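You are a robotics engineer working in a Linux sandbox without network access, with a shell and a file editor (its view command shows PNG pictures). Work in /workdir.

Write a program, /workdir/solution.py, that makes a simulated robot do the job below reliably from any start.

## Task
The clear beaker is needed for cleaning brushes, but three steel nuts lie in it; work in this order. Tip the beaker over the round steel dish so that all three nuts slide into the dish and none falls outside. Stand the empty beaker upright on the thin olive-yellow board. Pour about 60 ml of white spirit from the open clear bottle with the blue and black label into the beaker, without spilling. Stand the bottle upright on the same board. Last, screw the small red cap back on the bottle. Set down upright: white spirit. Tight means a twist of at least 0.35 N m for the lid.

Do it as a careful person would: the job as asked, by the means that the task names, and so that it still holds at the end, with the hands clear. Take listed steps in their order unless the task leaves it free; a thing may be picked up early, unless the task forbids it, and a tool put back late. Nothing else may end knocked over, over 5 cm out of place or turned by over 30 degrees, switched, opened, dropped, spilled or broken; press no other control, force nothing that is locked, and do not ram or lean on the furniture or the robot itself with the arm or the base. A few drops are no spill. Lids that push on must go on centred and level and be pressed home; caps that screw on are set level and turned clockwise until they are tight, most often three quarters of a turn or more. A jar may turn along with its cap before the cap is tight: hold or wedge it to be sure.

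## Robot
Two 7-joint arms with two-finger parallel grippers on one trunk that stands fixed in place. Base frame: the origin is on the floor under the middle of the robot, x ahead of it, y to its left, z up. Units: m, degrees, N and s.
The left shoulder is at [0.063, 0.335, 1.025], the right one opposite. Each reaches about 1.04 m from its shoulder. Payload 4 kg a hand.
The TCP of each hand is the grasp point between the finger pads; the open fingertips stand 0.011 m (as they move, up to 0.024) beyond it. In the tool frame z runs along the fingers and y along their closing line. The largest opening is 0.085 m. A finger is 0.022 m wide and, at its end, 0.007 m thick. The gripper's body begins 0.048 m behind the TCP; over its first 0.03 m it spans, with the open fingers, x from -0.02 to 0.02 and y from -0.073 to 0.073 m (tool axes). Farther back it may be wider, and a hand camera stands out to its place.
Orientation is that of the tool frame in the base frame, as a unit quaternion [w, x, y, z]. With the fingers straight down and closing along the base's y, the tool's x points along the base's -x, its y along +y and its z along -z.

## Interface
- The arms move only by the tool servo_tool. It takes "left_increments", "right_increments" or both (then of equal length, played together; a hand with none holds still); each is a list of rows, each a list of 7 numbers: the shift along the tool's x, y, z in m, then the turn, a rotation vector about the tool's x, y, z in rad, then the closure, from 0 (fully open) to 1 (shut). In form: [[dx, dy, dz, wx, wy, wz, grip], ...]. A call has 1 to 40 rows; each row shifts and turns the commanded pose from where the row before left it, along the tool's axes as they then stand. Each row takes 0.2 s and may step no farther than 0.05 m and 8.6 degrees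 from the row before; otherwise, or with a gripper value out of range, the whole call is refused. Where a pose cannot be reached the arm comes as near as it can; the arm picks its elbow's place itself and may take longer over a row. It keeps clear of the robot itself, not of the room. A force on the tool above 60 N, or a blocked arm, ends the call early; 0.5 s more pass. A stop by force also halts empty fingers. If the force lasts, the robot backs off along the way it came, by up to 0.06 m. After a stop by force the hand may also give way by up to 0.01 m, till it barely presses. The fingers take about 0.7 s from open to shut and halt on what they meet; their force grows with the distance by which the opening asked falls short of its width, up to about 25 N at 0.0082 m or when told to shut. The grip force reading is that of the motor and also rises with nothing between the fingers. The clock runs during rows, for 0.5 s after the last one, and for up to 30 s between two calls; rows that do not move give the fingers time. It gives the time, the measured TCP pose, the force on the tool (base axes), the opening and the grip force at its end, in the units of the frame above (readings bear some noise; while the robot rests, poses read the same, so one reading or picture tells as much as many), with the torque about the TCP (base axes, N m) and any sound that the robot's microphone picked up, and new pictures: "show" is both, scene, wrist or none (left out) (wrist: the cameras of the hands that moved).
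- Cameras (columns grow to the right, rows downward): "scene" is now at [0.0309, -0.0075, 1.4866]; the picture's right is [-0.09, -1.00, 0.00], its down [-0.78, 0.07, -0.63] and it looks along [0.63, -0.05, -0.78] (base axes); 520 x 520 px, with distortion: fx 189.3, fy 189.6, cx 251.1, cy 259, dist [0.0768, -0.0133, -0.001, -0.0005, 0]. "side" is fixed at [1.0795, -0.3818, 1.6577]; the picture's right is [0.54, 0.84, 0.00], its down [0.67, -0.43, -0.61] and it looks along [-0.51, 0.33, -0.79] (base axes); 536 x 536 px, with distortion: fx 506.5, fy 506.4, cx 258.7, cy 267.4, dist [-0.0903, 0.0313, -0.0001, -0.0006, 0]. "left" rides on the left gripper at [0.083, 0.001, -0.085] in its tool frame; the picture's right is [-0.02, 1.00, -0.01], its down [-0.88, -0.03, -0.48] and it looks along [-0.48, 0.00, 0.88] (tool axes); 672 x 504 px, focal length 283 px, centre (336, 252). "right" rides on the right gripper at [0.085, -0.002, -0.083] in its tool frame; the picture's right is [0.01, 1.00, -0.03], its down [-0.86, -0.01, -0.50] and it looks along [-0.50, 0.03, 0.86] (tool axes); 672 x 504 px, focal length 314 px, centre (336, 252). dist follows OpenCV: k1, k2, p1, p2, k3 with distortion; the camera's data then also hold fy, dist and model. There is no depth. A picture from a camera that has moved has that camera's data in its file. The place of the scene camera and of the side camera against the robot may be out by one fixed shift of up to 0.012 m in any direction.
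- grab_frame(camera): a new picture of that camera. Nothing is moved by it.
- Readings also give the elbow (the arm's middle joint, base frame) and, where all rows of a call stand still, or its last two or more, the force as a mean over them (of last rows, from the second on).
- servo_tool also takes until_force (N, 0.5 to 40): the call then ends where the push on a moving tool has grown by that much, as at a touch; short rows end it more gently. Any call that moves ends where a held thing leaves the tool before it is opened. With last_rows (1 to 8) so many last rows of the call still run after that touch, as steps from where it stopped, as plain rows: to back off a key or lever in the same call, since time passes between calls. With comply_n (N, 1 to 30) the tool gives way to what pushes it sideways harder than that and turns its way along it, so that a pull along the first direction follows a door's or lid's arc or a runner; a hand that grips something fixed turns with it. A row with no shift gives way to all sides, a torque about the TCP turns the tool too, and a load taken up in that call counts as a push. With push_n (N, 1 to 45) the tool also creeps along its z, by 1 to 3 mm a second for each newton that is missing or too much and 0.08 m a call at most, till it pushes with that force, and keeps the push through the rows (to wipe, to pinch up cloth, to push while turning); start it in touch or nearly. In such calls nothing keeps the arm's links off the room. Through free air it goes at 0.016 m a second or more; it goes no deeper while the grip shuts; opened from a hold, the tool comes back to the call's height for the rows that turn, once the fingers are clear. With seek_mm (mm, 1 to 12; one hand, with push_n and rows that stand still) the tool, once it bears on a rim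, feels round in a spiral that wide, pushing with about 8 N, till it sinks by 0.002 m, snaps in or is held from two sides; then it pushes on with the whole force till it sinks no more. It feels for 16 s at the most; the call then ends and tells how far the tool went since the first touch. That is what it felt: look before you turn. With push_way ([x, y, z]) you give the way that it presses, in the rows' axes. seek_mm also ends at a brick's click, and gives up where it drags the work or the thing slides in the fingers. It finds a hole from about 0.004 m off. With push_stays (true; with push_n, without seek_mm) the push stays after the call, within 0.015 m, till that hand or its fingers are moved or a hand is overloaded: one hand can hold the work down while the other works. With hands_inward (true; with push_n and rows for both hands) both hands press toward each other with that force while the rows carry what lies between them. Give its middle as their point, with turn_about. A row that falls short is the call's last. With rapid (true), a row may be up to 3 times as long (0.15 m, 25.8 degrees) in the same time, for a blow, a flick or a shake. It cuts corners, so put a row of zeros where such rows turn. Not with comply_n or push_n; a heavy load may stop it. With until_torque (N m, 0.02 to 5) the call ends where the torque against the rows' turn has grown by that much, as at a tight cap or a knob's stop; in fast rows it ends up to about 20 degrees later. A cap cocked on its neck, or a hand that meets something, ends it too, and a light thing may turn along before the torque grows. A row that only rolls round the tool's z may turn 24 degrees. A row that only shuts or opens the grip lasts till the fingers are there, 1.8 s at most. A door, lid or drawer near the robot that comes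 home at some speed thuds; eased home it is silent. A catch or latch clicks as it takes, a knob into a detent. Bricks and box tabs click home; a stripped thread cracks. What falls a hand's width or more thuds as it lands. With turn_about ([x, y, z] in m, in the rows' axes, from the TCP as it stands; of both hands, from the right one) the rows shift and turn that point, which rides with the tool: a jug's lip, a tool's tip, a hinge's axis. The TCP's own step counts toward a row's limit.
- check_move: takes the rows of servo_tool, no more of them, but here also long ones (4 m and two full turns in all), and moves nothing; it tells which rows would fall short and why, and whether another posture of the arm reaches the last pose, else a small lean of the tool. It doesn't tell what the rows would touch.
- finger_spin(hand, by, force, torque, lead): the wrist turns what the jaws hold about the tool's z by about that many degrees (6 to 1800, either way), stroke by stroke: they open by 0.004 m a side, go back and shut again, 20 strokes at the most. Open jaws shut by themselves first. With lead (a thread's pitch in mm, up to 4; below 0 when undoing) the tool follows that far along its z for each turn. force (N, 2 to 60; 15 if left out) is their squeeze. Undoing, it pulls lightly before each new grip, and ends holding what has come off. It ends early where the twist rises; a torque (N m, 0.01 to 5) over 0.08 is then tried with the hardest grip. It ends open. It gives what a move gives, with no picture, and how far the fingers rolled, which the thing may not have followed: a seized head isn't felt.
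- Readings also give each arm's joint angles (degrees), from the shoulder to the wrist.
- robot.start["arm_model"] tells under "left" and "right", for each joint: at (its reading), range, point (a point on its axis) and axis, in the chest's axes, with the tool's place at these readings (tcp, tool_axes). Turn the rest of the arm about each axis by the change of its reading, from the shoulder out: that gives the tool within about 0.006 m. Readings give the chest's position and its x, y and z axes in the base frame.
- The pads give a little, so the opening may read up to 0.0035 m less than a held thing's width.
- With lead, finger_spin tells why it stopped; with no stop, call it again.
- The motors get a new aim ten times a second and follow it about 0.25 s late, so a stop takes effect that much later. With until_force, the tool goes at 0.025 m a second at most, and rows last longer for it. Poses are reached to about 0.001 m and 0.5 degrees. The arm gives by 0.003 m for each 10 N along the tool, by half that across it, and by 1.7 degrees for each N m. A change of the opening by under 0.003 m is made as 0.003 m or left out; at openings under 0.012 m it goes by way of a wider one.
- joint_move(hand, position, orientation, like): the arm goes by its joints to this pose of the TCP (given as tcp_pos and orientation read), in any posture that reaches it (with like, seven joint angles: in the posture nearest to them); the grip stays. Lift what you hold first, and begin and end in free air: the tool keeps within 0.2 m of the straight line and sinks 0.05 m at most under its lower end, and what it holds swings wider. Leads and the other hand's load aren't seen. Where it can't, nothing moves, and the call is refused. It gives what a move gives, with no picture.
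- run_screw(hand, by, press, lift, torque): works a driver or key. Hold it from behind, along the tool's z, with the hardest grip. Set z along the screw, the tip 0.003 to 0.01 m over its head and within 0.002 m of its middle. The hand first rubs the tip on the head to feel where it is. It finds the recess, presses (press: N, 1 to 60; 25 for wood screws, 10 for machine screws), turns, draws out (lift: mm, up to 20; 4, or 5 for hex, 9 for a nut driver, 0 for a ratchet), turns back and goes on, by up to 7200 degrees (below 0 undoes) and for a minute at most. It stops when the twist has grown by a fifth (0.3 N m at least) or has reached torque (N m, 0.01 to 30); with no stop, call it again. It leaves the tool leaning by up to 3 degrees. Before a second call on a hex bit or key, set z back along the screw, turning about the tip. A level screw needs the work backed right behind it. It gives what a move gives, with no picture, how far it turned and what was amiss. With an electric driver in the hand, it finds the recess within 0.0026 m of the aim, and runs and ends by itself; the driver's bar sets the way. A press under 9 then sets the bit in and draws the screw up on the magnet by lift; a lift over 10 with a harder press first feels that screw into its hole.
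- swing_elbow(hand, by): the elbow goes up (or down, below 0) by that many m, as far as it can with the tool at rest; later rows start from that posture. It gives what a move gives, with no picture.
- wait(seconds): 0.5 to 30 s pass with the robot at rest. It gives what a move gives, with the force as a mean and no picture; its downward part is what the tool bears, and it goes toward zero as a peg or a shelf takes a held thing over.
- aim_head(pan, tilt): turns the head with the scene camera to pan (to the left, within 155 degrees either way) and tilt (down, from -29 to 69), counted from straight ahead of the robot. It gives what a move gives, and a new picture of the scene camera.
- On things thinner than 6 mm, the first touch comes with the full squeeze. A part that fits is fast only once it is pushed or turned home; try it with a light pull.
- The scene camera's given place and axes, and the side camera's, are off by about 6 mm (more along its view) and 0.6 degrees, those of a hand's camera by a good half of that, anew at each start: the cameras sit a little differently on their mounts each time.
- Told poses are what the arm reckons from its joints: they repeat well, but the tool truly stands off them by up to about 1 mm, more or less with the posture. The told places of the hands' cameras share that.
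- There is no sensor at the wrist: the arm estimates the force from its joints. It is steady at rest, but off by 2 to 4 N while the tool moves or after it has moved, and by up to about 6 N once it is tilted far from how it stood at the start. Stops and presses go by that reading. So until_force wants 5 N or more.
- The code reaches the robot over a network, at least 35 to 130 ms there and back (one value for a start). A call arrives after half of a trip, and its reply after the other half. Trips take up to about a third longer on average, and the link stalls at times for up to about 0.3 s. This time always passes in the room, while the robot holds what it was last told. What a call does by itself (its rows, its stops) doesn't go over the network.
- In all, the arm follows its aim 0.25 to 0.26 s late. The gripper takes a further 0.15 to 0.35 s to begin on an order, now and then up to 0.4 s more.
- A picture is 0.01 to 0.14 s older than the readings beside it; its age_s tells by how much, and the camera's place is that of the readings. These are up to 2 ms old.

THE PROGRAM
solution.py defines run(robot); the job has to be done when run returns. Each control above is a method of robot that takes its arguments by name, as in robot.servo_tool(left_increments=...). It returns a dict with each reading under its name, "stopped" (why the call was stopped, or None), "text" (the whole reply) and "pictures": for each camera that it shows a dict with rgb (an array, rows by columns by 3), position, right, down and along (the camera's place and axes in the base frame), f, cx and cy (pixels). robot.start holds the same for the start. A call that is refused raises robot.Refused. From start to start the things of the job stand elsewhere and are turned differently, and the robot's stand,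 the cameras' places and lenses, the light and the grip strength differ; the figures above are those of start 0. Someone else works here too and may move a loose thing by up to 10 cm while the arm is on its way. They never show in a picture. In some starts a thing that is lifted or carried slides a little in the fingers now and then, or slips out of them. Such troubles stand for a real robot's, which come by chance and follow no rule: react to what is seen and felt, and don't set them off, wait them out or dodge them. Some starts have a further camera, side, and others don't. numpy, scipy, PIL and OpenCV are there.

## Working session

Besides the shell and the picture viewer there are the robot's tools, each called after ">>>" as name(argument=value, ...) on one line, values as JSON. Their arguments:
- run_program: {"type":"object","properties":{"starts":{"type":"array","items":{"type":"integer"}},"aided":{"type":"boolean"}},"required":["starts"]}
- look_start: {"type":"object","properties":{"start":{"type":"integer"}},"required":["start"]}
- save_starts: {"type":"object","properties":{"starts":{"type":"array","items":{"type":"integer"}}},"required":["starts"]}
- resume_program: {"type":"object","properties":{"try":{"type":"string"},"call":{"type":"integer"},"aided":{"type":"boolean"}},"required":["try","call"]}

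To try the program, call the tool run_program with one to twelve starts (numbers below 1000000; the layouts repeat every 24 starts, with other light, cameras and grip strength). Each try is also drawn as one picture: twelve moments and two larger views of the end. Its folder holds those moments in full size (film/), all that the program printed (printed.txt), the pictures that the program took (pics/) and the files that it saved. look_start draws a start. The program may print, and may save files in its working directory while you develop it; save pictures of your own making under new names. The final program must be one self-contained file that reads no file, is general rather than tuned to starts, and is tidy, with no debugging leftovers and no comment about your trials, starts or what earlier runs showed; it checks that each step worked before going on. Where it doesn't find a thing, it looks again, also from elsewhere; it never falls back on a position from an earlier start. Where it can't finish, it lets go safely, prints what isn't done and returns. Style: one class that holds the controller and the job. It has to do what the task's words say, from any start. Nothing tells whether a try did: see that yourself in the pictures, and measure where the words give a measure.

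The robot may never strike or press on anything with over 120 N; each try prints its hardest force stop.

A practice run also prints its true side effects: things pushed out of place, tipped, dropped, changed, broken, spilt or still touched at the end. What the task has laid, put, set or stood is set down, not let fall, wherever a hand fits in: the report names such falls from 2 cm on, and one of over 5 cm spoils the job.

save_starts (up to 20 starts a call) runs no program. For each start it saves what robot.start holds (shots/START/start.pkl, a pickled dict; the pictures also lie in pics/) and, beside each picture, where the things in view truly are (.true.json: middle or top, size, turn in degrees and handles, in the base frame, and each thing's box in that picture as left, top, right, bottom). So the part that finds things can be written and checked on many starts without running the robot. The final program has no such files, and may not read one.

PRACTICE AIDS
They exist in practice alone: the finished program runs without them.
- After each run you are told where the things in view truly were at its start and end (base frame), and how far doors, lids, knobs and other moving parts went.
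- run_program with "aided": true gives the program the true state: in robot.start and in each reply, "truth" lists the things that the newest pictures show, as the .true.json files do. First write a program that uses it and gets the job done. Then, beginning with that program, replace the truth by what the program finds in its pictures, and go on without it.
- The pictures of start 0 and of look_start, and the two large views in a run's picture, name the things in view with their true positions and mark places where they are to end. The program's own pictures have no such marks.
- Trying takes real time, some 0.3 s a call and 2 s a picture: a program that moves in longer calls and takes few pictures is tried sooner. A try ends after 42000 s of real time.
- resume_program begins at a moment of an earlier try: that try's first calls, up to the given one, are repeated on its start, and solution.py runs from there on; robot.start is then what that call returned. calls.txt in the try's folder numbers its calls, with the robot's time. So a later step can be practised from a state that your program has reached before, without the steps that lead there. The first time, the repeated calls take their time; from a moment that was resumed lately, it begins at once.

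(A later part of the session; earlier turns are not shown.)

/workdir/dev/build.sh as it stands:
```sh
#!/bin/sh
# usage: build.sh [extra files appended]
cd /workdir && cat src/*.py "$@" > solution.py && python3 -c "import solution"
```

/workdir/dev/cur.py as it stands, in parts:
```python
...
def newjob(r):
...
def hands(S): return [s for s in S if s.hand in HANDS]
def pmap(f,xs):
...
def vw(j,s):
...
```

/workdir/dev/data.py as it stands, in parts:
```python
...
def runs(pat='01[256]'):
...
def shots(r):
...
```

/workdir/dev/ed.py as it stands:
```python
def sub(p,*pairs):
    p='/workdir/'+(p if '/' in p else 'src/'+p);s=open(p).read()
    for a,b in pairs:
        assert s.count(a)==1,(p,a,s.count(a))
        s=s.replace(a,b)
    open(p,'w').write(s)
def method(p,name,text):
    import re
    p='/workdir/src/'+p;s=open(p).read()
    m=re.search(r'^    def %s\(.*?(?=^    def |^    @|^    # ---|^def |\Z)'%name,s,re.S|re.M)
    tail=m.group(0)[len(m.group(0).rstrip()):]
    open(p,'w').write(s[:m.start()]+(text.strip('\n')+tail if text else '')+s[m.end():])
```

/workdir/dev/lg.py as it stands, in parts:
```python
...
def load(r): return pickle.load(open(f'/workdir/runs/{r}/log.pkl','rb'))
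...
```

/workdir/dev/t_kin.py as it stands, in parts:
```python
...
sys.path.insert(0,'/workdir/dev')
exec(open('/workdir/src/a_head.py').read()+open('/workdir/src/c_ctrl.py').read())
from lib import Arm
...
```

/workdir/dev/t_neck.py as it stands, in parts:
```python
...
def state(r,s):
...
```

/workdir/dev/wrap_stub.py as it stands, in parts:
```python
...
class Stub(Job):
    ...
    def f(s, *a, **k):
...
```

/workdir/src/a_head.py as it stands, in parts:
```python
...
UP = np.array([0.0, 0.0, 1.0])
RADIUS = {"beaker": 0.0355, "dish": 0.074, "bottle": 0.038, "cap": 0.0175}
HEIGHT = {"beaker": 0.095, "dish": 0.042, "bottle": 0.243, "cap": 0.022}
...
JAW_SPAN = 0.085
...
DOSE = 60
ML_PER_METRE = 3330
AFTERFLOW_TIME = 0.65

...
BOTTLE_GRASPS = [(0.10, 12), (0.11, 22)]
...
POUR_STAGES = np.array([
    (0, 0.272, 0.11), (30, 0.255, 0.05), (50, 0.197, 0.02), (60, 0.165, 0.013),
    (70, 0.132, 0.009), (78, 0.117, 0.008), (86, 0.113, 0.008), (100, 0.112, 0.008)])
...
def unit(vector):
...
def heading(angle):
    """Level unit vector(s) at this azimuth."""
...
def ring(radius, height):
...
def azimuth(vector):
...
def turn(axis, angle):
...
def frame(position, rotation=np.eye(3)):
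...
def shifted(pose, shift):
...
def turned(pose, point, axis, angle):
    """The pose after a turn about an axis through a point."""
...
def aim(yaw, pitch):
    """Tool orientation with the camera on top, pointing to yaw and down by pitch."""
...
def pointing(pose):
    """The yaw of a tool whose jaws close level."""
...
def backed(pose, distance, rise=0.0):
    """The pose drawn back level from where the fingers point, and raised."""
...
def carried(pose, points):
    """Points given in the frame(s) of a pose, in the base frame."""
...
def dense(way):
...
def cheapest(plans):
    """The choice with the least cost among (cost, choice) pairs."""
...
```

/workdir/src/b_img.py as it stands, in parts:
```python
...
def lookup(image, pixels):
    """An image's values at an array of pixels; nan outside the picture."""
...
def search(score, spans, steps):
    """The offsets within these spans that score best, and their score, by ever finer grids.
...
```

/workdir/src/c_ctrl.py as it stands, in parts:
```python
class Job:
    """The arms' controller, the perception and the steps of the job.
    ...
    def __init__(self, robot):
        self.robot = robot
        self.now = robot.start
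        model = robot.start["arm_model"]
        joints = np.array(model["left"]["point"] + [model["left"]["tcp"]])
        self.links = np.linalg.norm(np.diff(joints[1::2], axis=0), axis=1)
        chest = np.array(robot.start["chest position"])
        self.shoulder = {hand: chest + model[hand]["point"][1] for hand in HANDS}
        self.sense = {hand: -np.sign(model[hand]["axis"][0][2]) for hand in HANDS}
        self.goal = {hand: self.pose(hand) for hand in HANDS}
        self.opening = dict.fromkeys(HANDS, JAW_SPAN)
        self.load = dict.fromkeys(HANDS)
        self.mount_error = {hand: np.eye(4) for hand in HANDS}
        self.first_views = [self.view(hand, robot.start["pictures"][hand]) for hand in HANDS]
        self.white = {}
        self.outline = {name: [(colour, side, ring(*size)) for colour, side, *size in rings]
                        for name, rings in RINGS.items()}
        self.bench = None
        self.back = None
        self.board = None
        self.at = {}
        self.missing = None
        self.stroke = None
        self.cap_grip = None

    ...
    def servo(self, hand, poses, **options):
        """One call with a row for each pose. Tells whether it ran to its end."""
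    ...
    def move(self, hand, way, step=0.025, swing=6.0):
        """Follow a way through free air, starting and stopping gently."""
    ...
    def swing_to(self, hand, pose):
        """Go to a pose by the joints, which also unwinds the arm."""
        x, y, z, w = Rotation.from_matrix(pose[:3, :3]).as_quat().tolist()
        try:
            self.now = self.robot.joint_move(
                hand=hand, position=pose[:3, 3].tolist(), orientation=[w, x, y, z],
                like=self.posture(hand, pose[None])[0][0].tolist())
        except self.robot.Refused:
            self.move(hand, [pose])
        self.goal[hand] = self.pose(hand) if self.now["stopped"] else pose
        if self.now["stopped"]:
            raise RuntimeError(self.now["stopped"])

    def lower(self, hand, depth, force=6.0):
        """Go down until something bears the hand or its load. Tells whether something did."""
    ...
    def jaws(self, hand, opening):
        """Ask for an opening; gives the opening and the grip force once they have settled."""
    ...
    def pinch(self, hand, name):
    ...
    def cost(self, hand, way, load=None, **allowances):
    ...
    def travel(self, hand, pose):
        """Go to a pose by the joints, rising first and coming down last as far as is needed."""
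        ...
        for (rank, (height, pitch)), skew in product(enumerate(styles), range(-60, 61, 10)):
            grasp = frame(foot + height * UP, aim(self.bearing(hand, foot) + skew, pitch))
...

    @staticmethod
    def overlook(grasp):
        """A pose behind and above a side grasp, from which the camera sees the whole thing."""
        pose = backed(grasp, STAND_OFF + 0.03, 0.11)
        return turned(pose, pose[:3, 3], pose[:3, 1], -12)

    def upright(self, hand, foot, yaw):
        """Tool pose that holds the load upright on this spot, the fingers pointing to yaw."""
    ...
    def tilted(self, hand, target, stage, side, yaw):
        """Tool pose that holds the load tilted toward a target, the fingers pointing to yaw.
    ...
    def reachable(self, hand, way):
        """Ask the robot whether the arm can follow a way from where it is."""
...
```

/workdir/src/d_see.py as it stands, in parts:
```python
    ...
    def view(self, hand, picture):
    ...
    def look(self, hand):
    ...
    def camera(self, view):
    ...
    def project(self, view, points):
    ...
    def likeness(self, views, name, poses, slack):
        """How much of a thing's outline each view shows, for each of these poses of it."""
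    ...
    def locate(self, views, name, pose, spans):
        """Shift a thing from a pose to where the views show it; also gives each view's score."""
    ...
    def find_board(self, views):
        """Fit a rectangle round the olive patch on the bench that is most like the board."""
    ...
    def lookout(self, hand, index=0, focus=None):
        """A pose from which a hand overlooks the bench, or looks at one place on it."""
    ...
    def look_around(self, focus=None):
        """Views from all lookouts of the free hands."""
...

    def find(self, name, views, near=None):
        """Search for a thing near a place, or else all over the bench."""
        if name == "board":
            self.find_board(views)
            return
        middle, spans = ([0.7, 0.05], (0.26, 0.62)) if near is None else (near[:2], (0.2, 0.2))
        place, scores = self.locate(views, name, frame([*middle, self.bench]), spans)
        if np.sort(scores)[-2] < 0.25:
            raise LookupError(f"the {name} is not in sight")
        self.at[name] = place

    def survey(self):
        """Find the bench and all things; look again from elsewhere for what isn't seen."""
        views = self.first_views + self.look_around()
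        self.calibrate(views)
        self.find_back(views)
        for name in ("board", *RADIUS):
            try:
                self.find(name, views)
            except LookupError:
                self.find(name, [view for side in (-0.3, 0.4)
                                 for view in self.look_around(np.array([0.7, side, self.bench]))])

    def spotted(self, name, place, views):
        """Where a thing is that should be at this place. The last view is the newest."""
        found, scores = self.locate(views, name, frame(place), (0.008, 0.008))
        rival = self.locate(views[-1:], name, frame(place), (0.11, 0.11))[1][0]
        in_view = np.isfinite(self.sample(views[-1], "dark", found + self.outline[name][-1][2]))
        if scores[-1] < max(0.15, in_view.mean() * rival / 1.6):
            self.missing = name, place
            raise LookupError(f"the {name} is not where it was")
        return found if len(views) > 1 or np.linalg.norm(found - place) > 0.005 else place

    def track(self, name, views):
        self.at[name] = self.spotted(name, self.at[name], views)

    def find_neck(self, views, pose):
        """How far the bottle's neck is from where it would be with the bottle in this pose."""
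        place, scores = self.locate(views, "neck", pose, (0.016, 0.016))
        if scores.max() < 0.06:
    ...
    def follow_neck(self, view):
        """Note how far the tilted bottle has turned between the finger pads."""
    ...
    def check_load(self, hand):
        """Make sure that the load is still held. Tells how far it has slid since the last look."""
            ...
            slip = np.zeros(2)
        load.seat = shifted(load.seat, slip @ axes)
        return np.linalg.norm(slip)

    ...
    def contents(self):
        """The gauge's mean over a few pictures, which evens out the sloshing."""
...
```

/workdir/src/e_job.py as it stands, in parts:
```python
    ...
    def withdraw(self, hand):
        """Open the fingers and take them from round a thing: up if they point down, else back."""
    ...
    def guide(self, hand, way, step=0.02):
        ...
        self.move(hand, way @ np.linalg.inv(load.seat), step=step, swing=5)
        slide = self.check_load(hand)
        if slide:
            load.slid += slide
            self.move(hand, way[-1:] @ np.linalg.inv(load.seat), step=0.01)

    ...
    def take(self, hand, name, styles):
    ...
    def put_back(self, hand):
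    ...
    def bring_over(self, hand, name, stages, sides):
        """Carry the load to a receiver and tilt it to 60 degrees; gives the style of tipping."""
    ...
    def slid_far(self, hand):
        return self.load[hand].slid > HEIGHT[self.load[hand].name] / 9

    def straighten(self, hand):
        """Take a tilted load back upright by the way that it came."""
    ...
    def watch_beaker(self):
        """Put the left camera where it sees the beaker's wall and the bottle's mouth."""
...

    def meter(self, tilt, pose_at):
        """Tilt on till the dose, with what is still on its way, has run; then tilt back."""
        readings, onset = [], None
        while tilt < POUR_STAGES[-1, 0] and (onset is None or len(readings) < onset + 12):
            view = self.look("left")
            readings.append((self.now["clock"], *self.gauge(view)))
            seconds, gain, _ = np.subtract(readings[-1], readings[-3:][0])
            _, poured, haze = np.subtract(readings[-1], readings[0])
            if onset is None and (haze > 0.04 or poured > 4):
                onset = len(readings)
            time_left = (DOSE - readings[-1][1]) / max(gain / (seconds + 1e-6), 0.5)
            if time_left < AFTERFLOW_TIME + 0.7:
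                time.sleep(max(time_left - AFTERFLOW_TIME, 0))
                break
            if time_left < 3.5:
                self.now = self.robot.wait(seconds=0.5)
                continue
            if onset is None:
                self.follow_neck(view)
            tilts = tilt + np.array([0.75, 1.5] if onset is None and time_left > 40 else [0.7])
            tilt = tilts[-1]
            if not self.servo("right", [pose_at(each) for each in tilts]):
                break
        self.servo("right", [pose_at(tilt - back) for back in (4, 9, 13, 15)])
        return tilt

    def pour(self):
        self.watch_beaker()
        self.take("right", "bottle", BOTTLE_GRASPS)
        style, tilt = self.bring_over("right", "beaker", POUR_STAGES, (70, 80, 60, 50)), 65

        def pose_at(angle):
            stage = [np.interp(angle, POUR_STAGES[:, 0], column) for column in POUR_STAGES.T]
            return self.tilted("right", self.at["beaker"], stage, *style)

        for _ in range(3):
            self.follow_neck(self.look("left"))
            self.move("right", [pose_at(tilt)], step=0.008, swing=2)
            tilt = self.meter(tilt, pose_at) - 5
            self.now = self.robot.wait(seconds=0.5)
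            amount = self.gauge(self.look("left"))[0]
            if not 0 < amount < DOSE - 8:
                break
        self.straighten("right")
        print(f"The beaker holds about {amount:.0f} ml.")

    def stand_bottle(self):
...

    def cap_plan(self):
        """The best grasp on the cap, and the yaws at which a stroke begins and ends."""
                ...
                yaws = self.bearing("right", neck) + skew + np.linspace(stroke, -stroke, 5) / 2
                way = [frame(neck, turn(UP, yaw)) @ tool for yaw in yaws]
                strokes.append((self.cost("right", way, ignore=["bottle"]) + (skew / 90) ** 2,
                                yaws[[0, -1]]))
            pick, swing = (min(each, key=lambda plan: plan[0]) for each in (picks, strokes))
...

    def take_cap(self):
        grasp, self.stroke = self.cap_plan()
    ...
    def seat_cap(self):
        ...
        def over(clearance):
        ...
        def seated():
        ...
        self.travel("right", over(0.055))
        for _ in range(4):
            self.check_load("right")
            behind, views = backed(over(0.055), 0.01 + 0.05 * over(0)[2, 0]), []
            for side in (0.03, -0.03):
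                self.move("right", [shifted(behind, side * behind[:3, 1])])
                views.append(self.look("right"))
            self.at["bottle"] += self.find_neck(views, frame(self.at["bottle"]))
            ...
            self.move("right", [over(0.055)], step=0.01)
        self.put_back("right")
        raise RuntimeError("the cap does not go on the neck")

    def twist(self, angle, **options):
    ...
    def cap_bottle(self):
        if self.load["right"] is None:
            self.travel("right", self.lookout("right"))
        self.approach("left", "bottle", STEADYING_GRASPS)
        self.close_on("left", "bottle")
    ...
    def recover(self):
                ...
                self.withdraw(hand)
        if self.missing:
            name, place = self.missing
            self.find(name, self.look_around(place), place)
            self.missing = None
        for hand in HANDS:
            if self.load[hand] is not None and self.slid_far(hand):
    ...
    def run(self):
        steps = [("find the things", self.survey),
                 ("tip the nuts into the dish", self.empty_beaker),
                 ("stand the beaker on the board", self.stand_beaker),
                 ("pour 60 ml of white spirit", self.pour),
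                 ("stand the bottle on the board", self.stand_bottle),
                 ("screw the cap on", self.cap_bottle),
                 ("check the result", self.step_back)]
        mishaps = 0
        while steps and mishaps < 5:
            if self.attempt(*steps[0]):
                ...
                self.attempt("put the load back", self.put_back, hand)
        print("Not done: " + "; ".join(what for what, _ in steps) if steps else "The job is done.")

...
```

View /tmp/a.png

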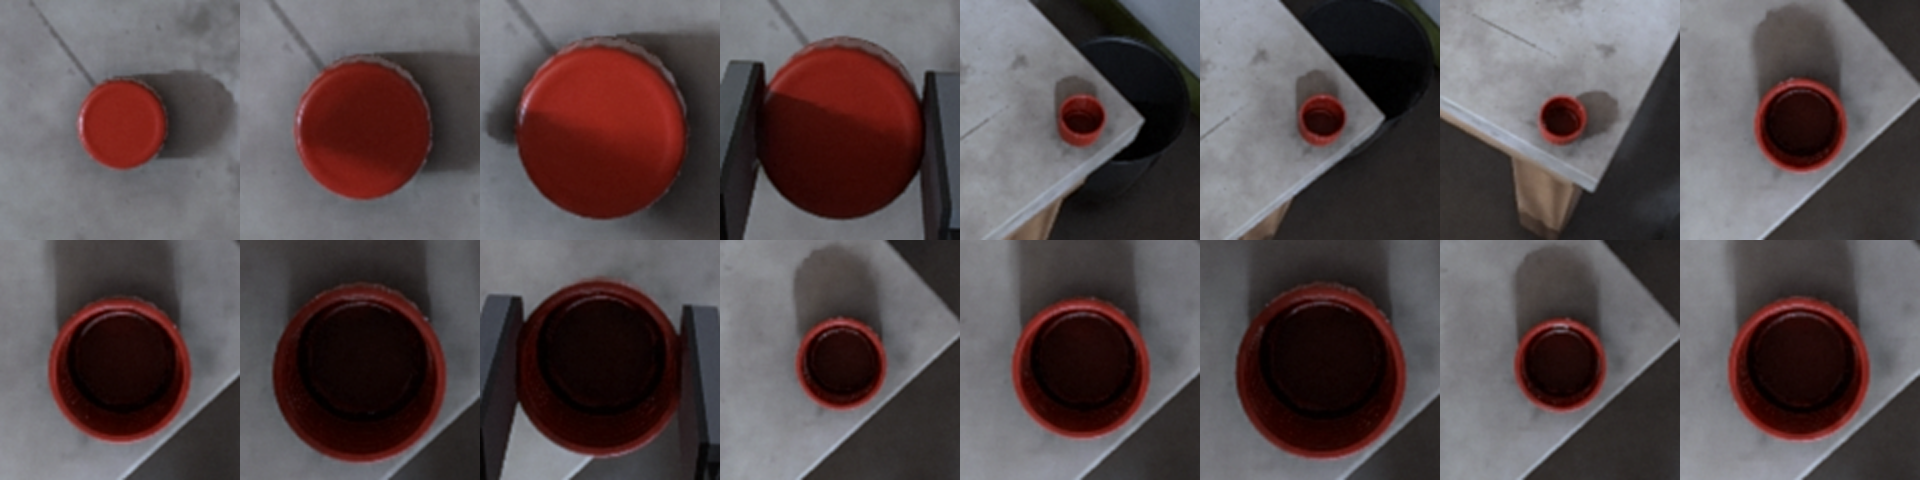

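```bash
cd /workdir/dev && python3 - <<'E'
from ed import *
sub('a_head.py',('AFTERFLOW_TIME = 0.65','AFTERFLOW_TIME = 0.9'))
sub('c_ctrl.py',('''        self.stroke = None
''','''        self.amount = 0.0
        self.cap_home = None
        self.cap_pose = None
        self.stroke = None
'''))
method('d_see.py','find','''
    def find(self, name, views, near=None):
        """Search for a thing near a place, or else all over the bench."""
        if name == "board":
            self.find_board(views)
            return
        middle, spans = ([0.7, 0.05], (0.26, 0.62)) if near is None else (near[:2], (0.2, 0.2))
        place, scores = self.locate(views, name, frame([*middle, self.bench]), spans)
        if name == "cap":
            self.cap_pose = self.cap_lie(views, place)
            scores = self.likeness(views, name, self.cap_pose[None], 0.0003)[:, 0]
        if np.sort(scores)[-2] < 0.25:
            raise LookupError(f"the {name} is not in sight")
        self.at[name] = place

    def cap_lie(self, views, place):
        """The pose of the cap at a place: upright, upside down or on its side."""
        def poses(offsets):
            rotations = turn(UP, offsets[:, 2]) @ turn([0, 1, 0], tilt)
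            return frame(place + rest * UP + offsets * [1, 1, 0], rotations) @ frame(-half * UP)

        def score(offsets, coarse):
            return np.sum(self.likeness(views, "cap", poses(offsets), 0.002 * coarse) ** 2, axis=0)

        def hollowness(view, end):
            facing = unit(end[:3, 3] - self.camera(view)[:3, 3]) @ end[:3, 2]
            rings = carried(end, np.array([ring(0.0148, 0), ring(0.008, 0)]))
            rim, middle = np.median(lookup(view.rgb, self.project(view, rings))[..., 0], axis=1)
            return max(facing - 0.3, 0) * np.nan_to_num(0.75 - middle / (rim + 1))

        half, fits = HEIGHT["cap"] / 2, []
        for tilt, rest in ((0, half), (90, RADIUS["cap"])):
            offset, seen = search(score, [0.012, 0.012, tilt], [0.004, 0.004, 15])
            fits.append((-seen, poses(offset[None])[0]))
        pose = cheapest(fits)
        ends = pose, pose @ frame(2 * half * UP, turn([0, 1, 0], 180))
        self.dbg = [round(-f[0], 2) for f in fits], np.round([[hollowness(view, end) for view in views] for end in ends], 2)
        return max(ends, key=lambda end: sum(hollowness(view, end) for view in views))
''')
sub('d_see.py',('''                                 for view in self.look_around(np.array([0.7, side, self.bench]))])
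''','''                                 for view in self.look_around(np.array([0.7, side, self.bench]))])
        self.cap_home = self.at["cap"].copy()
'''),('''        load.seat = shifted(load.seat, slip @ axes)
        return np.linalg.norm(slip)''','''        load.seat, load.slid = shifted(load.seat, slip @ axes), load.slid + slip
        return np.linalg.norm(slip)'''))
sub('e_job.py',('''        slide = self.check_load(hand)
        if slide:
            load.slid += slide
''','''        if self.check_load(hand):
'''),("return self.load[hand].slid > HEIGHT[self.load[hand].name] / 9","return np.linalg.norm(self.load[hand].slid) > 0.003 + HEIGHT[self.load[hand].name] / 11"),
('''                way = [frame(neck, turn(UP, yaw)) @ tool for yaw in yaws]
''','''                way = [frame(neck, turn(UP, yaw)) @ tool for yaw in yaws]
                way = self.beside_neck(way[0]) + way
'''),
('''            behind, views = backed(over(0.055), 0.01 + 0.05 * over(0)[2, 0]), []
            for side in (0.03, -0.03):
                self.move("right", [shifted(behind, side * behind[:3, 1])])
''','''            views = []
            for pose in self.beside_neck(over(0)):
                self.move("right", [pose])
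'''),
('''    def take_cap(self):''','''    @staticmethod
    def beside_neck(seated):
        """Two poses over that of the seated cap, from which the cap does not hide the neck."""
        behind = backed(seated, 0.01 + 0.05 * seated[2, 0], 0.055)
        return [shifted(behind, side * behind[:3, 1]) for side in (0.03, -0.03)]

    def take_cap(self):'''),
('''        self.put_back("right")
        raise RuntimeError("the cap does''','''        self.put_back("right")
        self.missing = "cap", self.at["cap"]
        raise RuntimeError("the cap does'''),
('''    def cap_plan(self):''','''    def topple_cap(self):
        """Give a cap that has fallen on another face a quarter turn toward upright.

        One on its side whose open end is out of the arm's reach is first swivelled round.
        """
        def price(pose):
            way = [pose, shifted(pose, 0.07 * UP)]
            return self.cost("right", way, ignore=["cap"], floor=0)

        centre = frame(HEIGHT["cap"] / 2 * UP)
        lie, plans = self.cap_pose @ centre, []
        on_side = abs(lie[2, 2]) < 0.5
        yaws = azimuth(lie[:3, 2]) + np.arange(0, 360, 180 if on_side else 20)
        for (pitch, last_pitch), yaw in product(((38, 128), (128, 38), (70, 70)), yaws):
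            grasp = frame(lie[:3, 3], aim(yaw, pitch)) @ frame(-0.022 * UP)
            first_price = price(grasp) + 30 * (pitch == last_pitch)
            for last_yaw in range(0, 360, 20):
                axis = aim(last_yaw, last_pitch) @ grasp[:3, :3].T @ lie[:3, 2]
                upright, handy = axis[2] > 0.5, axis[0] < -0.6
                if upright or handy:
                    rest = HEIGHT["cap"] / 2 if upright else RADIUS["cap"]
                    end = frame(self.cap_home + rest * UP, aim(last_yaw, last_pitch))
                    end = end @ frame(-0.022 * UP)
                    plans.append((first_price + price(end), (grasp, end)))
        grasp, end = cheapest(plans)
        self.travel("right", shifted(grasp, 0.07 * UP))
        self.opening["right"] = 0.062
        self.move("right", [grasp], step=0.01)
        self.pinch("right", "cap")
        del self.at["cap"]
        self.missing = "cap", self.cap_home
        self.move("right", [shifted(grasp, 0.07 * UP)], step=0.015)
        self.travel("right", shifted(end, 0.07 * UP))
        self.move("right", [shifted(end, 0.01 * UP)], step=0.015)
        self.lower("right", 0.02)
        self.withdraw("right")
        self.find_missing()

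    def cap_plan(self):'''),
('''        if self.load["right"] is None:
            self.travel("right", self.lookout("right"))
''','''        for _ in range(4):
            if self.cap_pose[2, 2] < 0.5:
                self.topple_cap()
        if self.load["right"] is None:
            self.travel("right", self.lookout("right"))
'''),
('''        if self.missing:
            name, place = self.missing
            self.find(name, self.look_around(place), place)
            self.missing = None
''','''        if self.missing:
            self.find_missing()
'''),
)
sub('d_see.py',('''    def spotted(self''','''    def find_missing(self):
        name, place = self.missing
        views = self.look_around(place)
        try:
            self.find(name, views, place)
        except LookupError:
            self.find(name, views + self.look_around())
        self.missing = None

    def spotted(self'''))
method('e_job.py','meter','''
    def meter(self, tilt, pose_at):
        """Tilt on in steps till the dose, with what is on its way, has run; then tilt back."""
        readings, limit, wet = [], POUR_STAGES[-1, 0], False
        while tilt < limit:
            readings.append((self.now["clock"], *self.contents()))
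            seconds, gain, _ = np.subtract(readings[-1], readings[-3:][0])
            _, amount, haze = readings[-1]
            if not wet and (amount > 0 or haze - readings[0][2] > 0.04):
                limit, wet = min(limit, tilt + 5.5), True
            flow = np.clip(gain / max(seconds, 1), 0.5, 14)
            time_left = (DOSE - amount) / flow - AFTERFLOW_TIME
            if time_left < 0.9:
                time.sleep(max(time_left, 0))
                break
            if time_left < 2.5:
                self.now = self.robot.wait(seconds=0.5)
                continue
            if not wet:
                self.follow_neck(self.look("left"))
            tilts = tilt + np.array([0.7] if wet else [0.75, 1.5])
            tilt = tilts[-1]
            if not self.servo("right", [pose_at(each) for each in tilts]):
                break
        self.servo("right", [pose_at(tilt - back) for back in (4, 9, 13, 15)])
        return tilt
''')
method('e_job.py','pour','''
    def pour(self):
        self.watch_beaker()
        self.take("right", "bottle", BOTTLE_GRASPS)
        style, tilt = self.bring_over("right", "beaker", POUR_STAGES, (70, 80, 60, 50)), 68

        def pose_at(angle):
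            stage = [np.interp(angle, POUR_STAGES[:, 0], column) for column in POUR_STAGES.T]
            return self.tilted("right", self.at["beaker"], stage, *style)

        for _ in range(3):
            self.follow_neck(self.look("left"))
            self.move("right", [pose_at(tilt)], step=0.008, swing=2)
            tilt = self.meter(tilt, pose_at) - 3
            self.now = self.robot.wait(seconds=0.5)
            self.amount = self.contents()[0]
            if not 0 < self.amount < DOSE - 6:
                break
        self.straighten("right")
''')
sub('e_job.py',('''        print("Not done: " + "; ".join(what for what, _ in steps) if steps else "The job is done.")''','''        undone = [what for what, action in plan if (what, action) in steps
                  or action == self.pour and abs(self.amount - DOSE) > DOSE / 6]
        print(f"The beaker holds about {self.amount:.0f} ml.")
        print("Not done: " + "; ".join(undone) if undone else "The job is done.")'''),
('''        steps = [("find the things", self.survey),
                 ("tip the nuts into the dish", self.empty_beaker),
                 ("stand the beaker on the board", self.stand_beaker),
                 ("pour 60 ml of white spirit", self.pour),
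                 ("stand the bottle on the board", self.stand_bottle),
                 ("screw the cap on", self.cap_bottle),
                 ("check the result", self.step_back)]
        mishaps = 0
''','''        plan = [("find the things", self.survey),
                ("tip the nuts into the dish", self.empty_beaker),
                ("stand the beaker on the board", self.stand_beaker),
                ("pour 60 ml of white spirit", self.pour),
                ("stand the bottle on the board", self.stand_bottle),
                ("screw the cap on", self.cap_bottle),
                ("check the result", self.step_back)]
        steps, mishaps = plan, 0
'''))
E
cat > x_flip.py <<'E'
def main(job):
    job.survey()
    def rep():
        t = job.robot.T['lid']; P = job.cap_pose
        print('lie', P[:3, 2].round(1), 'true', t['tilt'], t['yaw'], 'err', ((carried(P, .011 * UP)[0] - t['centre']) * 1e3).round(), job.dbg[0], job.dbg[1].sum(1).round(2))
    rep()
    for k in range(4):
        if k < 2: job.cap_pose = job.cap_pose @ frame(.022 * UP, turn([0, 1, 0], 180))
        job.topple_cap(); rep()
E
cd .. && dev/build.sh dev/wrap.py dev/x_flip.py && cd dev && cat > t_lie.py <<'E'
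from t_neck import *
def one(r):
    S=hands(shots(r));s=[s for s in S if 'approach' in s.tag][0];j=state(r,s);j.outline.update(newjob(r).outline)
    V=[vw(j,s) for s in S if s.n==0 or 'survey' in s.tag];t=time.time();P=j.cap_lie(V,j.at['cap'])
    return r,P[:3,2].round(1),j.dbg[0],j.dbg[1].sum(1).round(2).tolist(),round(time.time()-t,1)
for o in pmap(one,runs('01[78]')): print(*o)
E
python3 t_lie.py
```

```text
018_start0 [0. 0. 1.] [np.float64(0.87), np.float64(0.38)] [0.0, -1.02] 0.6
017_start3 [0. 0. 1.] [np.float64(0.94), np.float64(0.34)] [0.0, -0.97] 0.6
018_start4 [0. 0. 1.] [np.float64(0.92), np.float64(0.37)] [0.0, -1.07] 0.6
018_start5 [0. 0. 1.] [np.float64(1.01), np.float64(0.38)] [0.0, -1.13] 0.6
018_start9 [0. 0. 1.] [np.float64(0.91), np.float64(0.43)] [0.0, -0.98] 0.5
017_start11 [0. 0. 1.] [np.float64(0.95), np.float64(0.3)] [0.0, -1.08] 0.6
018_start11 [0. 0. 1.] [np.float64(0.96), np.float64(0.29)] [0.0, -1.11] 0.6
017_start13 [0. 0. 1.] [np.float64(0.84), np.float64(0.33)] [0.0, -1.07] 0.6
017_start14 [0. 0. 1.] [np.float64(0.93), np.float64(0.39)] [0.0, -1.12] 0.5
018_start15 [0. 0. 1.] [np.float64(0.85), np.float64(0.3)] [0.0, -0.91] 0.5
018_start20 [0. 0. 1.] [np.float64(0.7), np.float64(0.24)] [0.0, -0.89] 0.5
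017_start21 [0. 0. 1.] [np.float64(1.03), np.float64(0.43)] [0.0, -1.06] 0.5
018_start22 [0. 0. 1.] [np.float64(1.11), np.float64(0.44)] [0.0, -1.08] 0.5
017_start23 [0. 0. 1.] [np.float64(0.83), np.float64(0.35)] [0.0, -1.01] 0.5
```

>>> run_program(starts=[22,9,13], aided=true)

```text
start 22: the program ran to its end; ended at 72 s after 19 calls; force stops 0; side effects: white spirit/cap on the floor; picture: runs/019_start22/film.png
truly, at the start (base frame, m): lab beaker middle [0.626, 0.195, 0.81], turned -105.0 degrees; steel parts dish middle [0.597, 0.477, 0.784], turned -100.0 degrees; painted hardboard offcut middle [0.761, 0.006, 0.765], turned 163.0 degrees; white spirit bottle middle [0.869, -0.203, 0.884], turned -144.0 degrees
truly, at the end (base frame, m): lab beaker middle [0.626, 0.195, 0.81], turned -105.0 degrees; steel parts dish middle [0.597, 0.477, 0.784], turned -100.0 degrees; steel nut middle [0.641, 0.189, 0.77], turned -105.0 degrees; painted hardboard offcut middle [0.761, 0.006, 0.765], turned 163.0 degrees; white spirit bottle middle [0.869, -0.203, 0.884], turned -144.0 degrees; extractor plug middle [1.002, -0.133, 0.878], turned -84.0 degrees; extractor switch middle [0.882, 0.266, 1.052], turned to -0.0 degrees (shut 0.0, open 50.0); filter door middle [0.885, 0.385, 0.964], turned to 0.0 degrees (shut 0.0, open 110.0); extractor cord middle [1.035, -0.059, 0.775]; drill plug middle [0.977, 0.086, 0.878], turned -84.0 degrees
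truly, parts that move: extractor switch turns from 0 (shut) to 50 (open) degrees: -0 at the start, -0 to -0 on the way, -0 at the end; filter door turns from 0 (shut) to 110 (open) degrees: 0 at the start, 0 to 0 on the way, 0 at the end
lie [0. 0. 1.] true 0 -75.0 err [ 0.  0. -1.] [np.float64(1.11), np.float64(0.43)] [ 0.   -1.06]
  STOP 19 topple_cap/move/servo/servo 71.7 row 7 (right hand): the held thing left the tool; the commanded pose is now the measured 
Traceback (most recent call last):
  File "solution.py", line 1367, in main
    job.topple_cap(); rep()
    ~~~~~~~~~~~~~~^^
  File "solution.py", line 1099, in topple_cap
    self.move("right", [shifted(grasp, 0.07 * UP)], step=0.015)
    ~~~~~~~~~^^^^^^^^^^^^^^^^^^^^^^^^^^^^^^^^^^^^^^^^^^^^^^^^^^
  File "solution.py", line 299, in move
    raise RuntimeError(self.now["stopped"])
RuntimeError: stopped in row 7 (right hand): the held thing left the tool; the commanded pose is now the measured one
calls 19 clock 71.7 real 106

start 9: the program ran to its end; ended at 139 s after 48 calls; force stops 0; side effects: white spirit/cap on the floor; picture: runs/019_start9/film.png
truly, at the start (base frame, m): lab beaker middle [0.611, 0.084, 0.802], turned -43.0 degrees; steel parts dish middle [0.738, 0.358, 0.775], turned 90.0 degrees; painted hardboard offcut middle [0.74, -0.139, 0.756], turned -136.0 degrees; white spirit bottle middle [0.784, -0.374, 0.876], turned 142.0 degrees
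truly, at the end (base frame, m): lab beaker middle [0.611, 0.084, 0.802], turned -43.0 degrees; steel parts dish middle [0.738, 0.358, 0.775], turned 90.0 degrees; painted hardboard offcut middle [0.74, -0.139, 0.756], turned -136.0 degrees; white spirit bottle middle [0.784, -0.374, 0.876], turned 140.0 degrees; extractor plug middle [0.954, -0.332, 0.869], turned -93.0 degrees
truly, parts that move: extractor switch turns from 0 (shut) to 50 (open) degrees: -0 at the start, -0 to -0 on the way, -0 at the end; filter door turns from 0 (shut) to 110 (open) degrees: 0 at the start, 0 to 0 on the way, 0 at the end
lie [0. 0. 1.] true 0 -86.0 err [-2.  1. -0.] [np.float64(0.89), np.float64(0.41)] [ 0. -1.]
lie [0.8 0.7 0. ] true 90 -50.0 err [-3.  3.  5.] [np.float64(0.67), np.float64(0.75)] [ 0.   -0.02]
  HEARD 48 topple_cap/travel/move/servo/servo thud
  STOP 48 topple_cap/travel/move/servo/servo 138.6 row 8 (right hand): the held thing left the tool; the commanded pose is now the measured 
Traceback (most recent call last):
  File "solution.py", line 1100, in topple_cap
    self.travel("right", shifted(end, 0.07 * UP))
    ~~~~~~~~~~~^^^^^^^^^^^^^^^^^^^^^^^^^^^^^^^^^^
  File "solution.py", line 433, in travel
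    self.move(hand, [shifted(start, before * UP)])
    ~~~~~~~~~^^^^^^^^^^^^^^^^^^^^^^^^^^^^^^^^^^^^^
  File "solution.py", line 299, in move
    raise RuntimeError(self.now["stopped"])
RuntimeError: stopped in row 8 (right hand): the held thing left the tool; the commanded pose is now the measured one
calls 48 clock 138.6 real 206

start 13: the program ran to its end; ended at 355 s after 139 calls; force stops 0; side effects: white spirit tipped; spilled 277 ml or g; something was spilt; picture: runs/019_start13/film.png
truly, at the start (base frame, m): lab beaker middle [0.608, 0.073, 0.809], turned 47.0 degrees; steel parts dish middle [0.749, 0.279, 0.783], turned 113.0 degrees; steel nut middle [0.624, 0.079, 0.77], turned 47.0 degrees; painted hardboard offcut middle [0.626, -0.202, 0.764], turned -77.0 degrees; white spirit bottle middle [0.694, -0.373, 0.883], turned 73.0 degrees; lid middle [0.578, -0.354, 0.773], turned -135.0 degrees; extractor switch middle [0.881, 0.077, 1.051], turned to -0.0 degrees (shut 0.0, open 50.0)
truly, at the end (base frame, m): lab beaker middle [0.608, 0.073, 0.809], turned 47.0 degrees; steel parts dish middle [0.749, 0.279, 0.783], turned 113.0 degrees; painted hardboard offcut middle [0.626, -0.202, 0.764], turned -77.0 degrees; white spirit bottle middle [0.821, -0.443, 0.8], turned 64.0 degrees; lid middle [0.581, -0.358, 0.773], turned -135.0 degrees
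truly, parts that move: extractor switch turns from 0 (shut) to 50 (open) degrees: -0 at the start, -0 to -0 on the way, -0 at the end; filter door turns from 0 (shut) to 110 (open) degrees: 0 at the start, 0 to 0 on the way, 0 at the end; dust drawer slides from 0 (shut) to 90 (open) mm: 0 at the start, 0 to 0 on the way, 0 at the end; extractor fan turns from 0 (shut) to 360 (open) degrees: 0 at the start, 0 to 0 on the way, 0 at the end
lie [0. 0. 1.] true 0 -135.0 err [ 1. -5. -5.] [np.float64(0.81), np.float64(0.34)] [ 0.   -1.19]
  REFUSED 21 joint_move it found no way there; nothing moved
  REACH 22 topple_cap/travel/swing_to/move/servo/servo right hand out of reach, approached as far as the arm can row 18 (row 18: joint 5, 6 at its end (1 is at the shoulder)
lie [0.8 0.6 0. ] true 90 -50.0 err [-0. -3.  1.] [np.float64(0.61), np.float64(0.83)] [ 0.   -0.03]
  REFUSED 52 joint_move it found no way there; nothing moved
lie [ 0.  0. -1.] true 180 89.0 err [ 2. -6. -2.] [np.float64(0.91), np.float64(0.44)] [0.   0.34]
  REFUSED 83 joint_move it found no way there; nothing moved
  REACH 84 topple_cap/travel/swing_to/move/servo/servo right hand out of reach, approached as far as the arm can row 18 (row 18: joint 5, 6 at its end (1 is at the shoulder)
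lie [-0.7 -0.7 -0. ] true 90 130.0 err [ 1. -4.  0.] [np.float64(0.6), np.float64(0.85)] [0.  0.1]
  REFUSED 115 joint_move it found no way there; nothing moved
lie [0. 0. 1.] true 0 -135.0 err [ 1. -5. -3.] [np.float64(0.93), np.float64(0.48)] [ 0.   -0.83]
calls 139 clock 355.4 real 667
```

```bash
cd /workdir/dev && python3 - <<'E'
from data import *
np.set_printoptions(precision=2)
L=load('019_start13')
for e in L[12:46]:
    r=e['rep'];b=[t for t in r.get('truth') or [] if 'bottle' in t['name']]
    if 'clock' in r and 'jaws' not in e['tag']: print(e['n'],e['call'][:5],e['tag'][-38:-12],np.array(r['right_tcp_pos']),np.int32(r['right_joint angles']),[(t['centre'],t['tilt']) for t in b] if r['cams'] else '')
    elif b and r['cams']: print(e['n'],b[0]['tilt'])
print([(e['n'],t['tilt']) for e in L for t in e['rep'].get('truth') or [] if 'bottle' in t['name'] and e['rep']['cams']])
print(L[0]['rep']['arm_model']['right']['range'])
E
```

```text
12 0
13 joint survey/look_aro [ 0.5  -0.33  1.1 ] [  0  -7   0 117   0  30   0] 
14 0
15 joint topple_cap/tra [ 0.56 -0.37  0.85] [-32  40  -2 124  77 -45 -18] 
16 servo topple_cap/move [ 0.56 -0.37  0.78] [-31  51  -1 124  68 -49  -4] 
19 servo topple_cap/move [ 0.56 -0.37  0.85] [-32  40  -2 124  77 -45 -18] 
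20 servo topple_cap/travel/move [ 0.56 -0.37  1.15] [-28   7   1 100 123 -59 -89] 
22 servo e_cap/travel/swing_to/move [ 0.59 -0.35  0.99] [  17   60   36   33  175 -117 -131] 
23 servo topple_cap/travel/move [ 0.59 -0.35  0.87] [  24   69   52   45  159 -103 -128] 
24 servo topple_cap/move [ 0.59 -0.35  0.81] [  24   73   51   46  157  -98 -129] 
25 servo topple_cap/lower [ 0.59 -0.35  0.8 ] [  24   74   51   46  156  -97 -130] 
28 servo topple_cap/withdraw/move [ 0.59 -0.35  0.86] [  24   70   53   44  157 -104 -128] 
31 joint nd_missing/look_around/tra [ 0.5  -0.33  1.1 ] [  0  -7   0 117   0  30   0] 
32 joint nd_missing/look_around/tra [ 0.5  -0.33  1.1 ] [  0  -7   0 117   0  30   0] 
33 joint nd_missing/look_around/tra [ 0.5  -0.1   1.08] [  56   33    1   78   49   92 -119] 
34 90
35 joint nd_missing/look_around/tra [ 0.53 -0.12  1.1 ] [  51   31    1   73   47   91 -110] 
36 90
37 joint nd_missing/look_around/tra [ 0.5  -0.33  1.1 ] [ 15  -2   3 109  26  45 -46] 
38 90
39 joint nd_missing/look_around/tra [ 0.5  -0.33  1.1 ] [ 15  -2   3 109  26  45 -46] 
40 90
41 joint nd_missing/look_around/tra [ 0.5  -0.33  1.1 ] [ 15  -2   3 109  26  45 -46] 
42 90
43 joint nd_missing/look_around/tra [ 0.5  -0.33  1.1 ] [ 15  -2   3 109  26  45 -46] 
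44 90
45 joint topple_cap/tra [ 0.57 -0.37  0.98] [-30  24   0 114 105 -50 -53] 
46 servo topple_cap/travel/move [ 0.57 -0.37  0.86] [-32  40  -1 119  87 -47 -26] 
[(0, 0), (4, 0), (6, 0), (8, 0), (10, 0), (12, 0), (14, 0), (34, 90), (36, 90), (38, 90), (40, 90), (42, 90), (44, 90), (66, 90), (68, 90), (70, 90), (72, 90), (74, 90), (76, 90), (96, 90), (98, 90), (100, 90), (102, 90), (104, 90), (106, 90), (129, 90), (131, 90), (133, 90), (135, 90), (137, 90), (139, 90)]
[[-175.0, 175.0], [-126.0, 126.0], [-175.0, 175.0], [2.0, 145.0], [-175.0, 175.0], [-117.0, 117.0], [-175.0, 175.0]]
```

```bash
cd /workdir/dev && python3 - <<'E'
from ed import *
method('e_job.py','topple_cap','''
    def topple_plan(self):
        """A way (there, on with the cap, away) for giving a fallen cap a quarter turn.

        The side of the cap that the fingers point to comes to lie below. A cap on its side whose
        open end faces the robot is righted by way of lying upside down.
        """
        half, top = HEIGHT["cap"] / 2, self.cap_pose[:3, 2]
        middle, plans = self.cap_pose[:3, 3] + half * top, []
        on_side = abs(top[2]) < 0.5
        before, after = (RADIUS["cap"], half) if on_side else (half, RADIUS["cap"])
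        yaws = azimuth(top) + np.arange(0, 360, 180 if on_side else 20)
        for yaw, swivel, spot in product(yaws, range(-90, 91, 30), (self.cap_home, middle)):
            tips = middle + (after - 0.0085) * heading(yaw) - (before - 0.0105) * UP
            grasp = frame(tips, aim(yaw, 38)) @ frame(-0.022 * UP)
            steep, end = (turned(grasp, middle, heading(yaw + 90), angle) for angle in (52, 90))
            across = frame([*spot[:2], self.bench + after], turn(UP, swivel)) @ frame(-middle)
            way = [shifted(pose, rise * UP) for pose, rise in (
                (steep, 0.06), (grasp, 0.04), (grasp, 0), (grasp, 0.02), (steep, 0.025),
                (across @ steep, 0.025), (across @ end, 0.02), (across @ end, 0.001),
                (across @ end, 0.045), (across @ steep, 0.06))]
            price = self.cost("right", dense(way), ignore=["cap"], floor=0)
            detour = abs(swivel) / 90 + (spot is middle) + 25 * max(top @ heading(yaw), 0)
            plans.append((price + detour, way))
        way = cheapest(plans)
        return way[:3], way[3:8], way[8:]

    def topple_cap(self):
        there, on, away = self.topple_plan()
        self.travel("right", there[0])
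        if not self.reachable("right", there + on + away):
            raise RuntimeError("the arm cannot turn the cap over")
        self.missing = "cap", self.at["cap"]
        self.opening["right"] = 0.062
        self.move("right", there, step=0.012)
        self.pinch("right", "cap")
        self.move("right", on, step=0.008)
        self.jaws("right", 0.05)
        self.move("right", away, step=0.012)
        self.jaws("right", JAW_SPAN)
        self.find_missing()
''')
sub('d_see.py',('''            return frame(place + rest * UP + offsets * [1, 1, 0], rotations) @ frame(-half * UP)''','''            middles = (place + offsets) * [1, 1, 0] + (self.bench + rest) * UP
            return frame(middles, rotations) @ frame(-half * UP)'''),('round(-f[0], 2)','round(-float(f[0]), 2)'))
sub('c_ctrl.py',('''        except self.robot.Refused:
            self.move(hand, [pose])
''','''        except self.robot.Refused:
            if self.back and self.cost(hand, dense([self.goal[hand], pose]), self.load[hand]) > 10:
                raise
            self.move(hand, [pose])
'''))
sub('e_job.py',('''        for _ in range(4):
            if self.cap_pose''','''        for _ in range(5):
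            if self.cap_pose'''))
E
cd .. && dev/build.sh dev/wrap.py dev/x_flip.py && cd dev && python3 - <<'E'
from t_neck import *
import t_neck,cur
def ch(pl):
    c=min(pl,key=lambda p:p[0]);print('%.1f'%c[0],end=' ');return c[1]
cur.cheapest=ch
for r in runs('018'):
    S=hands(shots(r));s=[s for s in S if 'take_cap' in s.tag][0];j=state(r,s);j.cap_home=j.at['cap'].copy();j.goal['left']=j.lookout('left')
    j.cap_pose=frame(j.at['cap']+.022*UP,turn([0,1,0],180));t=time.time();a,b,c=j.topple_plan();print(r,round(pointing(a[2])),round(pointing(b[-1])),round(time.time()-t),end=' | ')
    for az in range(0,360,45):
        j.cap_pose=frame(j.at['cap']+.0175*UP,turn(UP,az)@turn([0,1,0],90));j.topple_plan()
    print()
E
```

```text
0.3 018_start0 240 240 0 | 54.9 9.8 25.4 13.6 36.4 4.7 0.4 37.3 
5.2 018_start4 -40 -70 1 | 52.5 47.3 39.2 6.3 27.9 14.0 4.9 30.7 
2.4 018_start5 60 60 0 | 56.0 33.8 31.0 9.8 29.9 6.8 1.9 30.6 
0.0 018_start9 100 100 0 | 53.8 29.3 8.4 7.8 30.3 4.8 0.0 32.0 
0.0 018_start11 100 100 0 | 54.2 30.0 20.0 7.6 32.9 5.5 0.3 31.9 
0.0 018_start15 100 100 0 | 55.6 32.4 0.5 4.2 29.7 5.0 0.0 28.7 
0.2 018_start20 120 120 0 | 57.3 34.0 25.5 8.7 37.8 9.8 0.5 30.7 
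0.3 018_start22 100 130 0 | 45.3 28.7 16.9 0.3 21.5 4.5 0.3 25.3 
```

>>> run_program(starts=[22,9,13], aided=true)

```text
start 22: the program ran to its end; ended at 329 s after 114 calls; force stops 0; side effects: none; picture: runs/020_start22/film.png
truly, at the start (base frame, m): lab beaker middle [0.626, 0.195, 0.81], turned -105.0 degrees; steel parts dish middle [0.597, 0.477, 0.784], turned -100.0 degrees; painted hardboard offcut middle [0.761, 0.006, 0.765], turned 163.0 degrees; white spirit bottle middle [0.869, -0.203, 0.884], turned -144.0 degrees
truly, at the end (base frame, m): lab beaker middle [0.626, 0.195, 0.81], turned -105.0 degrees; steel parts dish middle [0.597, 0.477, 0.784], turned -100.0 degrees; painted hardboard offcut middle [0.761, 0.006, 0.765], turned 163.0 degrees; white spirit bottle middle [0.869, -0.203, 0.884], turned -144.0 degrees; lid middle [0.673, -0.219, 0.774], turned -12.0 degrees; extractor switch middle [0.882, 0.266, 1.052], turned to -0.0 degrees (shut 0.0, open 50.0); filter door middle [0.885, 0.385, 0.964], turned to 0.0 degrees (shut 0.0, open 110.0)
truly, parts that move: extractor switch turns from 0 (shut) to 50 (open) degrees: -0 at the start, -0 to -0 on the way, -0 at the end; filter door turns from 0 (shut) to 110 (open) degrees: 0 at the start, 0 to 0 on the way, 0 at the end
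lie [0. 0. 1.] true 0 -75.0 err [ 0.  0. -1.] [1.12, 0.43] [ 0.   -1.08]
lie [-0.1  1.  -0. ] true 90 9.0 err [ 0. -1. -0.] [0.43, 0.96] [-0.42  0.  ]
lie [ 0.  0. -1.] true 180 69.0 err [ 1. -1. -1.] [0.91, 0.42] [0.   0.35]
lie [-0.3  1.  -0. ] true 90 17.0 err [ 0. -1. -0.] [0.47, 0.97] [-0.45  0.  ]
lie [0. 0. 1.] true 0 -12.0 err [ 1. -0. -1.] [1.01, 0.44] [ 0.   -0.84]
calls 114 clock 328.8 real 402

start 9: the program ran to its end; ended at 301 s after 114 calls; force stops 0; side effects: none; picture: runs/020_start9/film.png
truly, at the start (base frame, m): lab beaker middle [0.611, 0.084, 0.802], turned -43.0 degrees; steel parts dish middle [0.738, 0.358, 0.775], turned 90.0 degrees; painted hardboard offcut middle [0.74, -0.139, 0.756], turned -136.0 degrees; white spirit bottle middle [0.784, -0.374, 0.876], turned 142.0 degrees
truly, at the end (base frame, m): lab beaker middle [0.611, 0.084, 0.802], turned -43.0 degrees; steel parts dish middle [0.738, 0.358, 0.775], turned 90.0 degrees; painted hardboard offcut middle [0.74, -0.139, 0.756], turned -136.0 degrees; white spirit bottle middle [0.784, -0.374, 0.876], turned 142.0 degrees; lid middle [0.607, -0.361, 0.765], turned -104.0 degrees
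truly, parts that move: extractor switch turns from 0 (shut) to 50 (open) degrees: -0 at the start, -0 to -0 on the way, -0 at the end; filter door turns from 0 (shut) to 110 (open) degrees: 0 at the start, 0 to 0 on the way, 0 at the end
lie [0. 0. 1.] true 0 -86.0 err [-2.  0. -1.] [0.9, 0.42] [ 0. -1.]
lie [-0.2 -1.   0. ] true 90 -14.0 err [-1. -0. -1.] [0.47, 1.0] [0.16 0.  ]
lie [ 0.  0. -1.] true 180 55.0 err [-0. -1. -1.] [1.01, 0.48] [0.   0.14]
lie [ 0.2  1.  -0. ] true 90 164.0 err [-2. -1. -1.] [0.46, 0.99] [-0.48  0.  ]
lie [0. 0. 1.] true 0 -104.0 err [-1. -0. -1.] [1.04, 0.51] [ 0.   -0.89]
calls 114 clock 300.7 real 380

start 13: the program ran to its end; ended at 322 s after 122 calls; force stops 0; side effects: none; picture: runs/020_start13/film.png
truly, at the start (base frame, m): lab beaker middle [0.608, 0.073, 0.809], turned 47.0 degrees; steel parts dish middle [0.749, 0.279, 0.783], turned 113.0 degrees; steel nut middle [0.624, 0.079, 0.77], turned 47.0 degrees; painted hardboard offcut middle [0.626, -0.202, 0.764], turned -77.0 degrees; white spirit bottle middle [0.694, -0.373, 0.883], turned 73.0 degrees; lid middle [0.578, -0.354, 0.773], turned -135.0 degrees; extractor switch middle [0.881, 0.077, 1.051], turned to -0.0 degrees (shut 0.0, open 50.0)
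truly, at the end (base frame, m): lab beaker middle [0.608, 0.073, 0.809], turned 47.0 degrees; steel parts dish middle [0.749, 0.279, 0.783], turned 113.0 degrees; painted hardboard offcut middle [0.626, -0.202, 0.764], turned -77.0 degrees; white spirit bottle middle [0.694, -0.373, 0.883], turned 72.0 degrees; lid middle [0.58, -0.355, 0.773], turned -147.0 degrees
truly, parts that move: extractor switch turns from 0 (shut) to 50 (open) degrees: -0 at the start, -0 to -0 on the way, -0 at the end; filter door turns from 0 (shut) to 110 (open) degrees: 0 at the start, 0 to 0 on the way, 0 at the end; dust drawer slides from 0 (shut) to 90 (open) mm: 0 at the start, 0 to 0 on the way, 0 at the end; extractor fan turns from 0 (shut) to 360 (open) degrees: 0 at the start, 0 to 0 on the way, 0 at the end
lie [0. 0. 1.] true 0 -135.0 err [ 1. -6. -6.] [0.79, 0.36] [ 0.   -1.16]
lie [-0.2 -1.   0. ] true 90 168.0 err [ 3. -8. -6.] [0.46, 0.88] [0.01 0.  ]
lie [0. 0. 1.] true 180 107.0 err [  3. -10.  -6.] [0.83, 0.48] [ 0.   -0.05]
lie [-0.2 -1.   0. ] true 90 170.0 err [ 2. -8. -6.] [0.48, 0.9] [0.11 0.  ]
lie [0. 0. 1.] true 0 -147.0 err [ 3. -9. -6.] [0.87, 0.53] [ 0.   -0.96]
calls 122 clock 322.1 real 411
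```

```bash
cd /workdir/dev && python3 - <<'E'
from ed import *
sub('d_see.py',('0.75 - middle','0.87 - middle'),('''        self.dbg = [round(-float(f[0]), 2) for f in fits], np.round([[hollowness(view, end) for view in views] for end in ends], 2)
''',''))
E
cat > x_mis.py <<'E'
class Mis(Watch):
    DRY = True
    def survey(s):
        Job.survey(s); s.rng = np.random.default_rng(int(s.bench * 1e7)); s.done = set()
    def off(s, name):
        if name in s.done: return
        s.done.add(name); d = s.rng.uniform(.02, .1) * heading(s.rng.uniform(0, 360)); print('MOVE', name, s.robot.n, (d * 1e3).round())
        if name == 'board': s.board.middle = s.board.middle + d
        else: s.at[name] = s.at[name] + d
    def approach(s, hand, name, styles): s.off(name); Job.approach(s, hand, name, styles)
    def bring_over(s, hand, name, *a):
        if name == 'dish': s.off(name)
        return Job.bring_over(s, hand, name, *a)
    def put_on_board(s, hand): s.off('board'); Job.put_on_board(s, hand)
    def take_cap(s): s.off('cap'); Job.take_cap(s)
KIND = Mis
E
cd .. && dev/build.sh dev/wrap.py dev/x_mis.py
```

```text
(no output)
```

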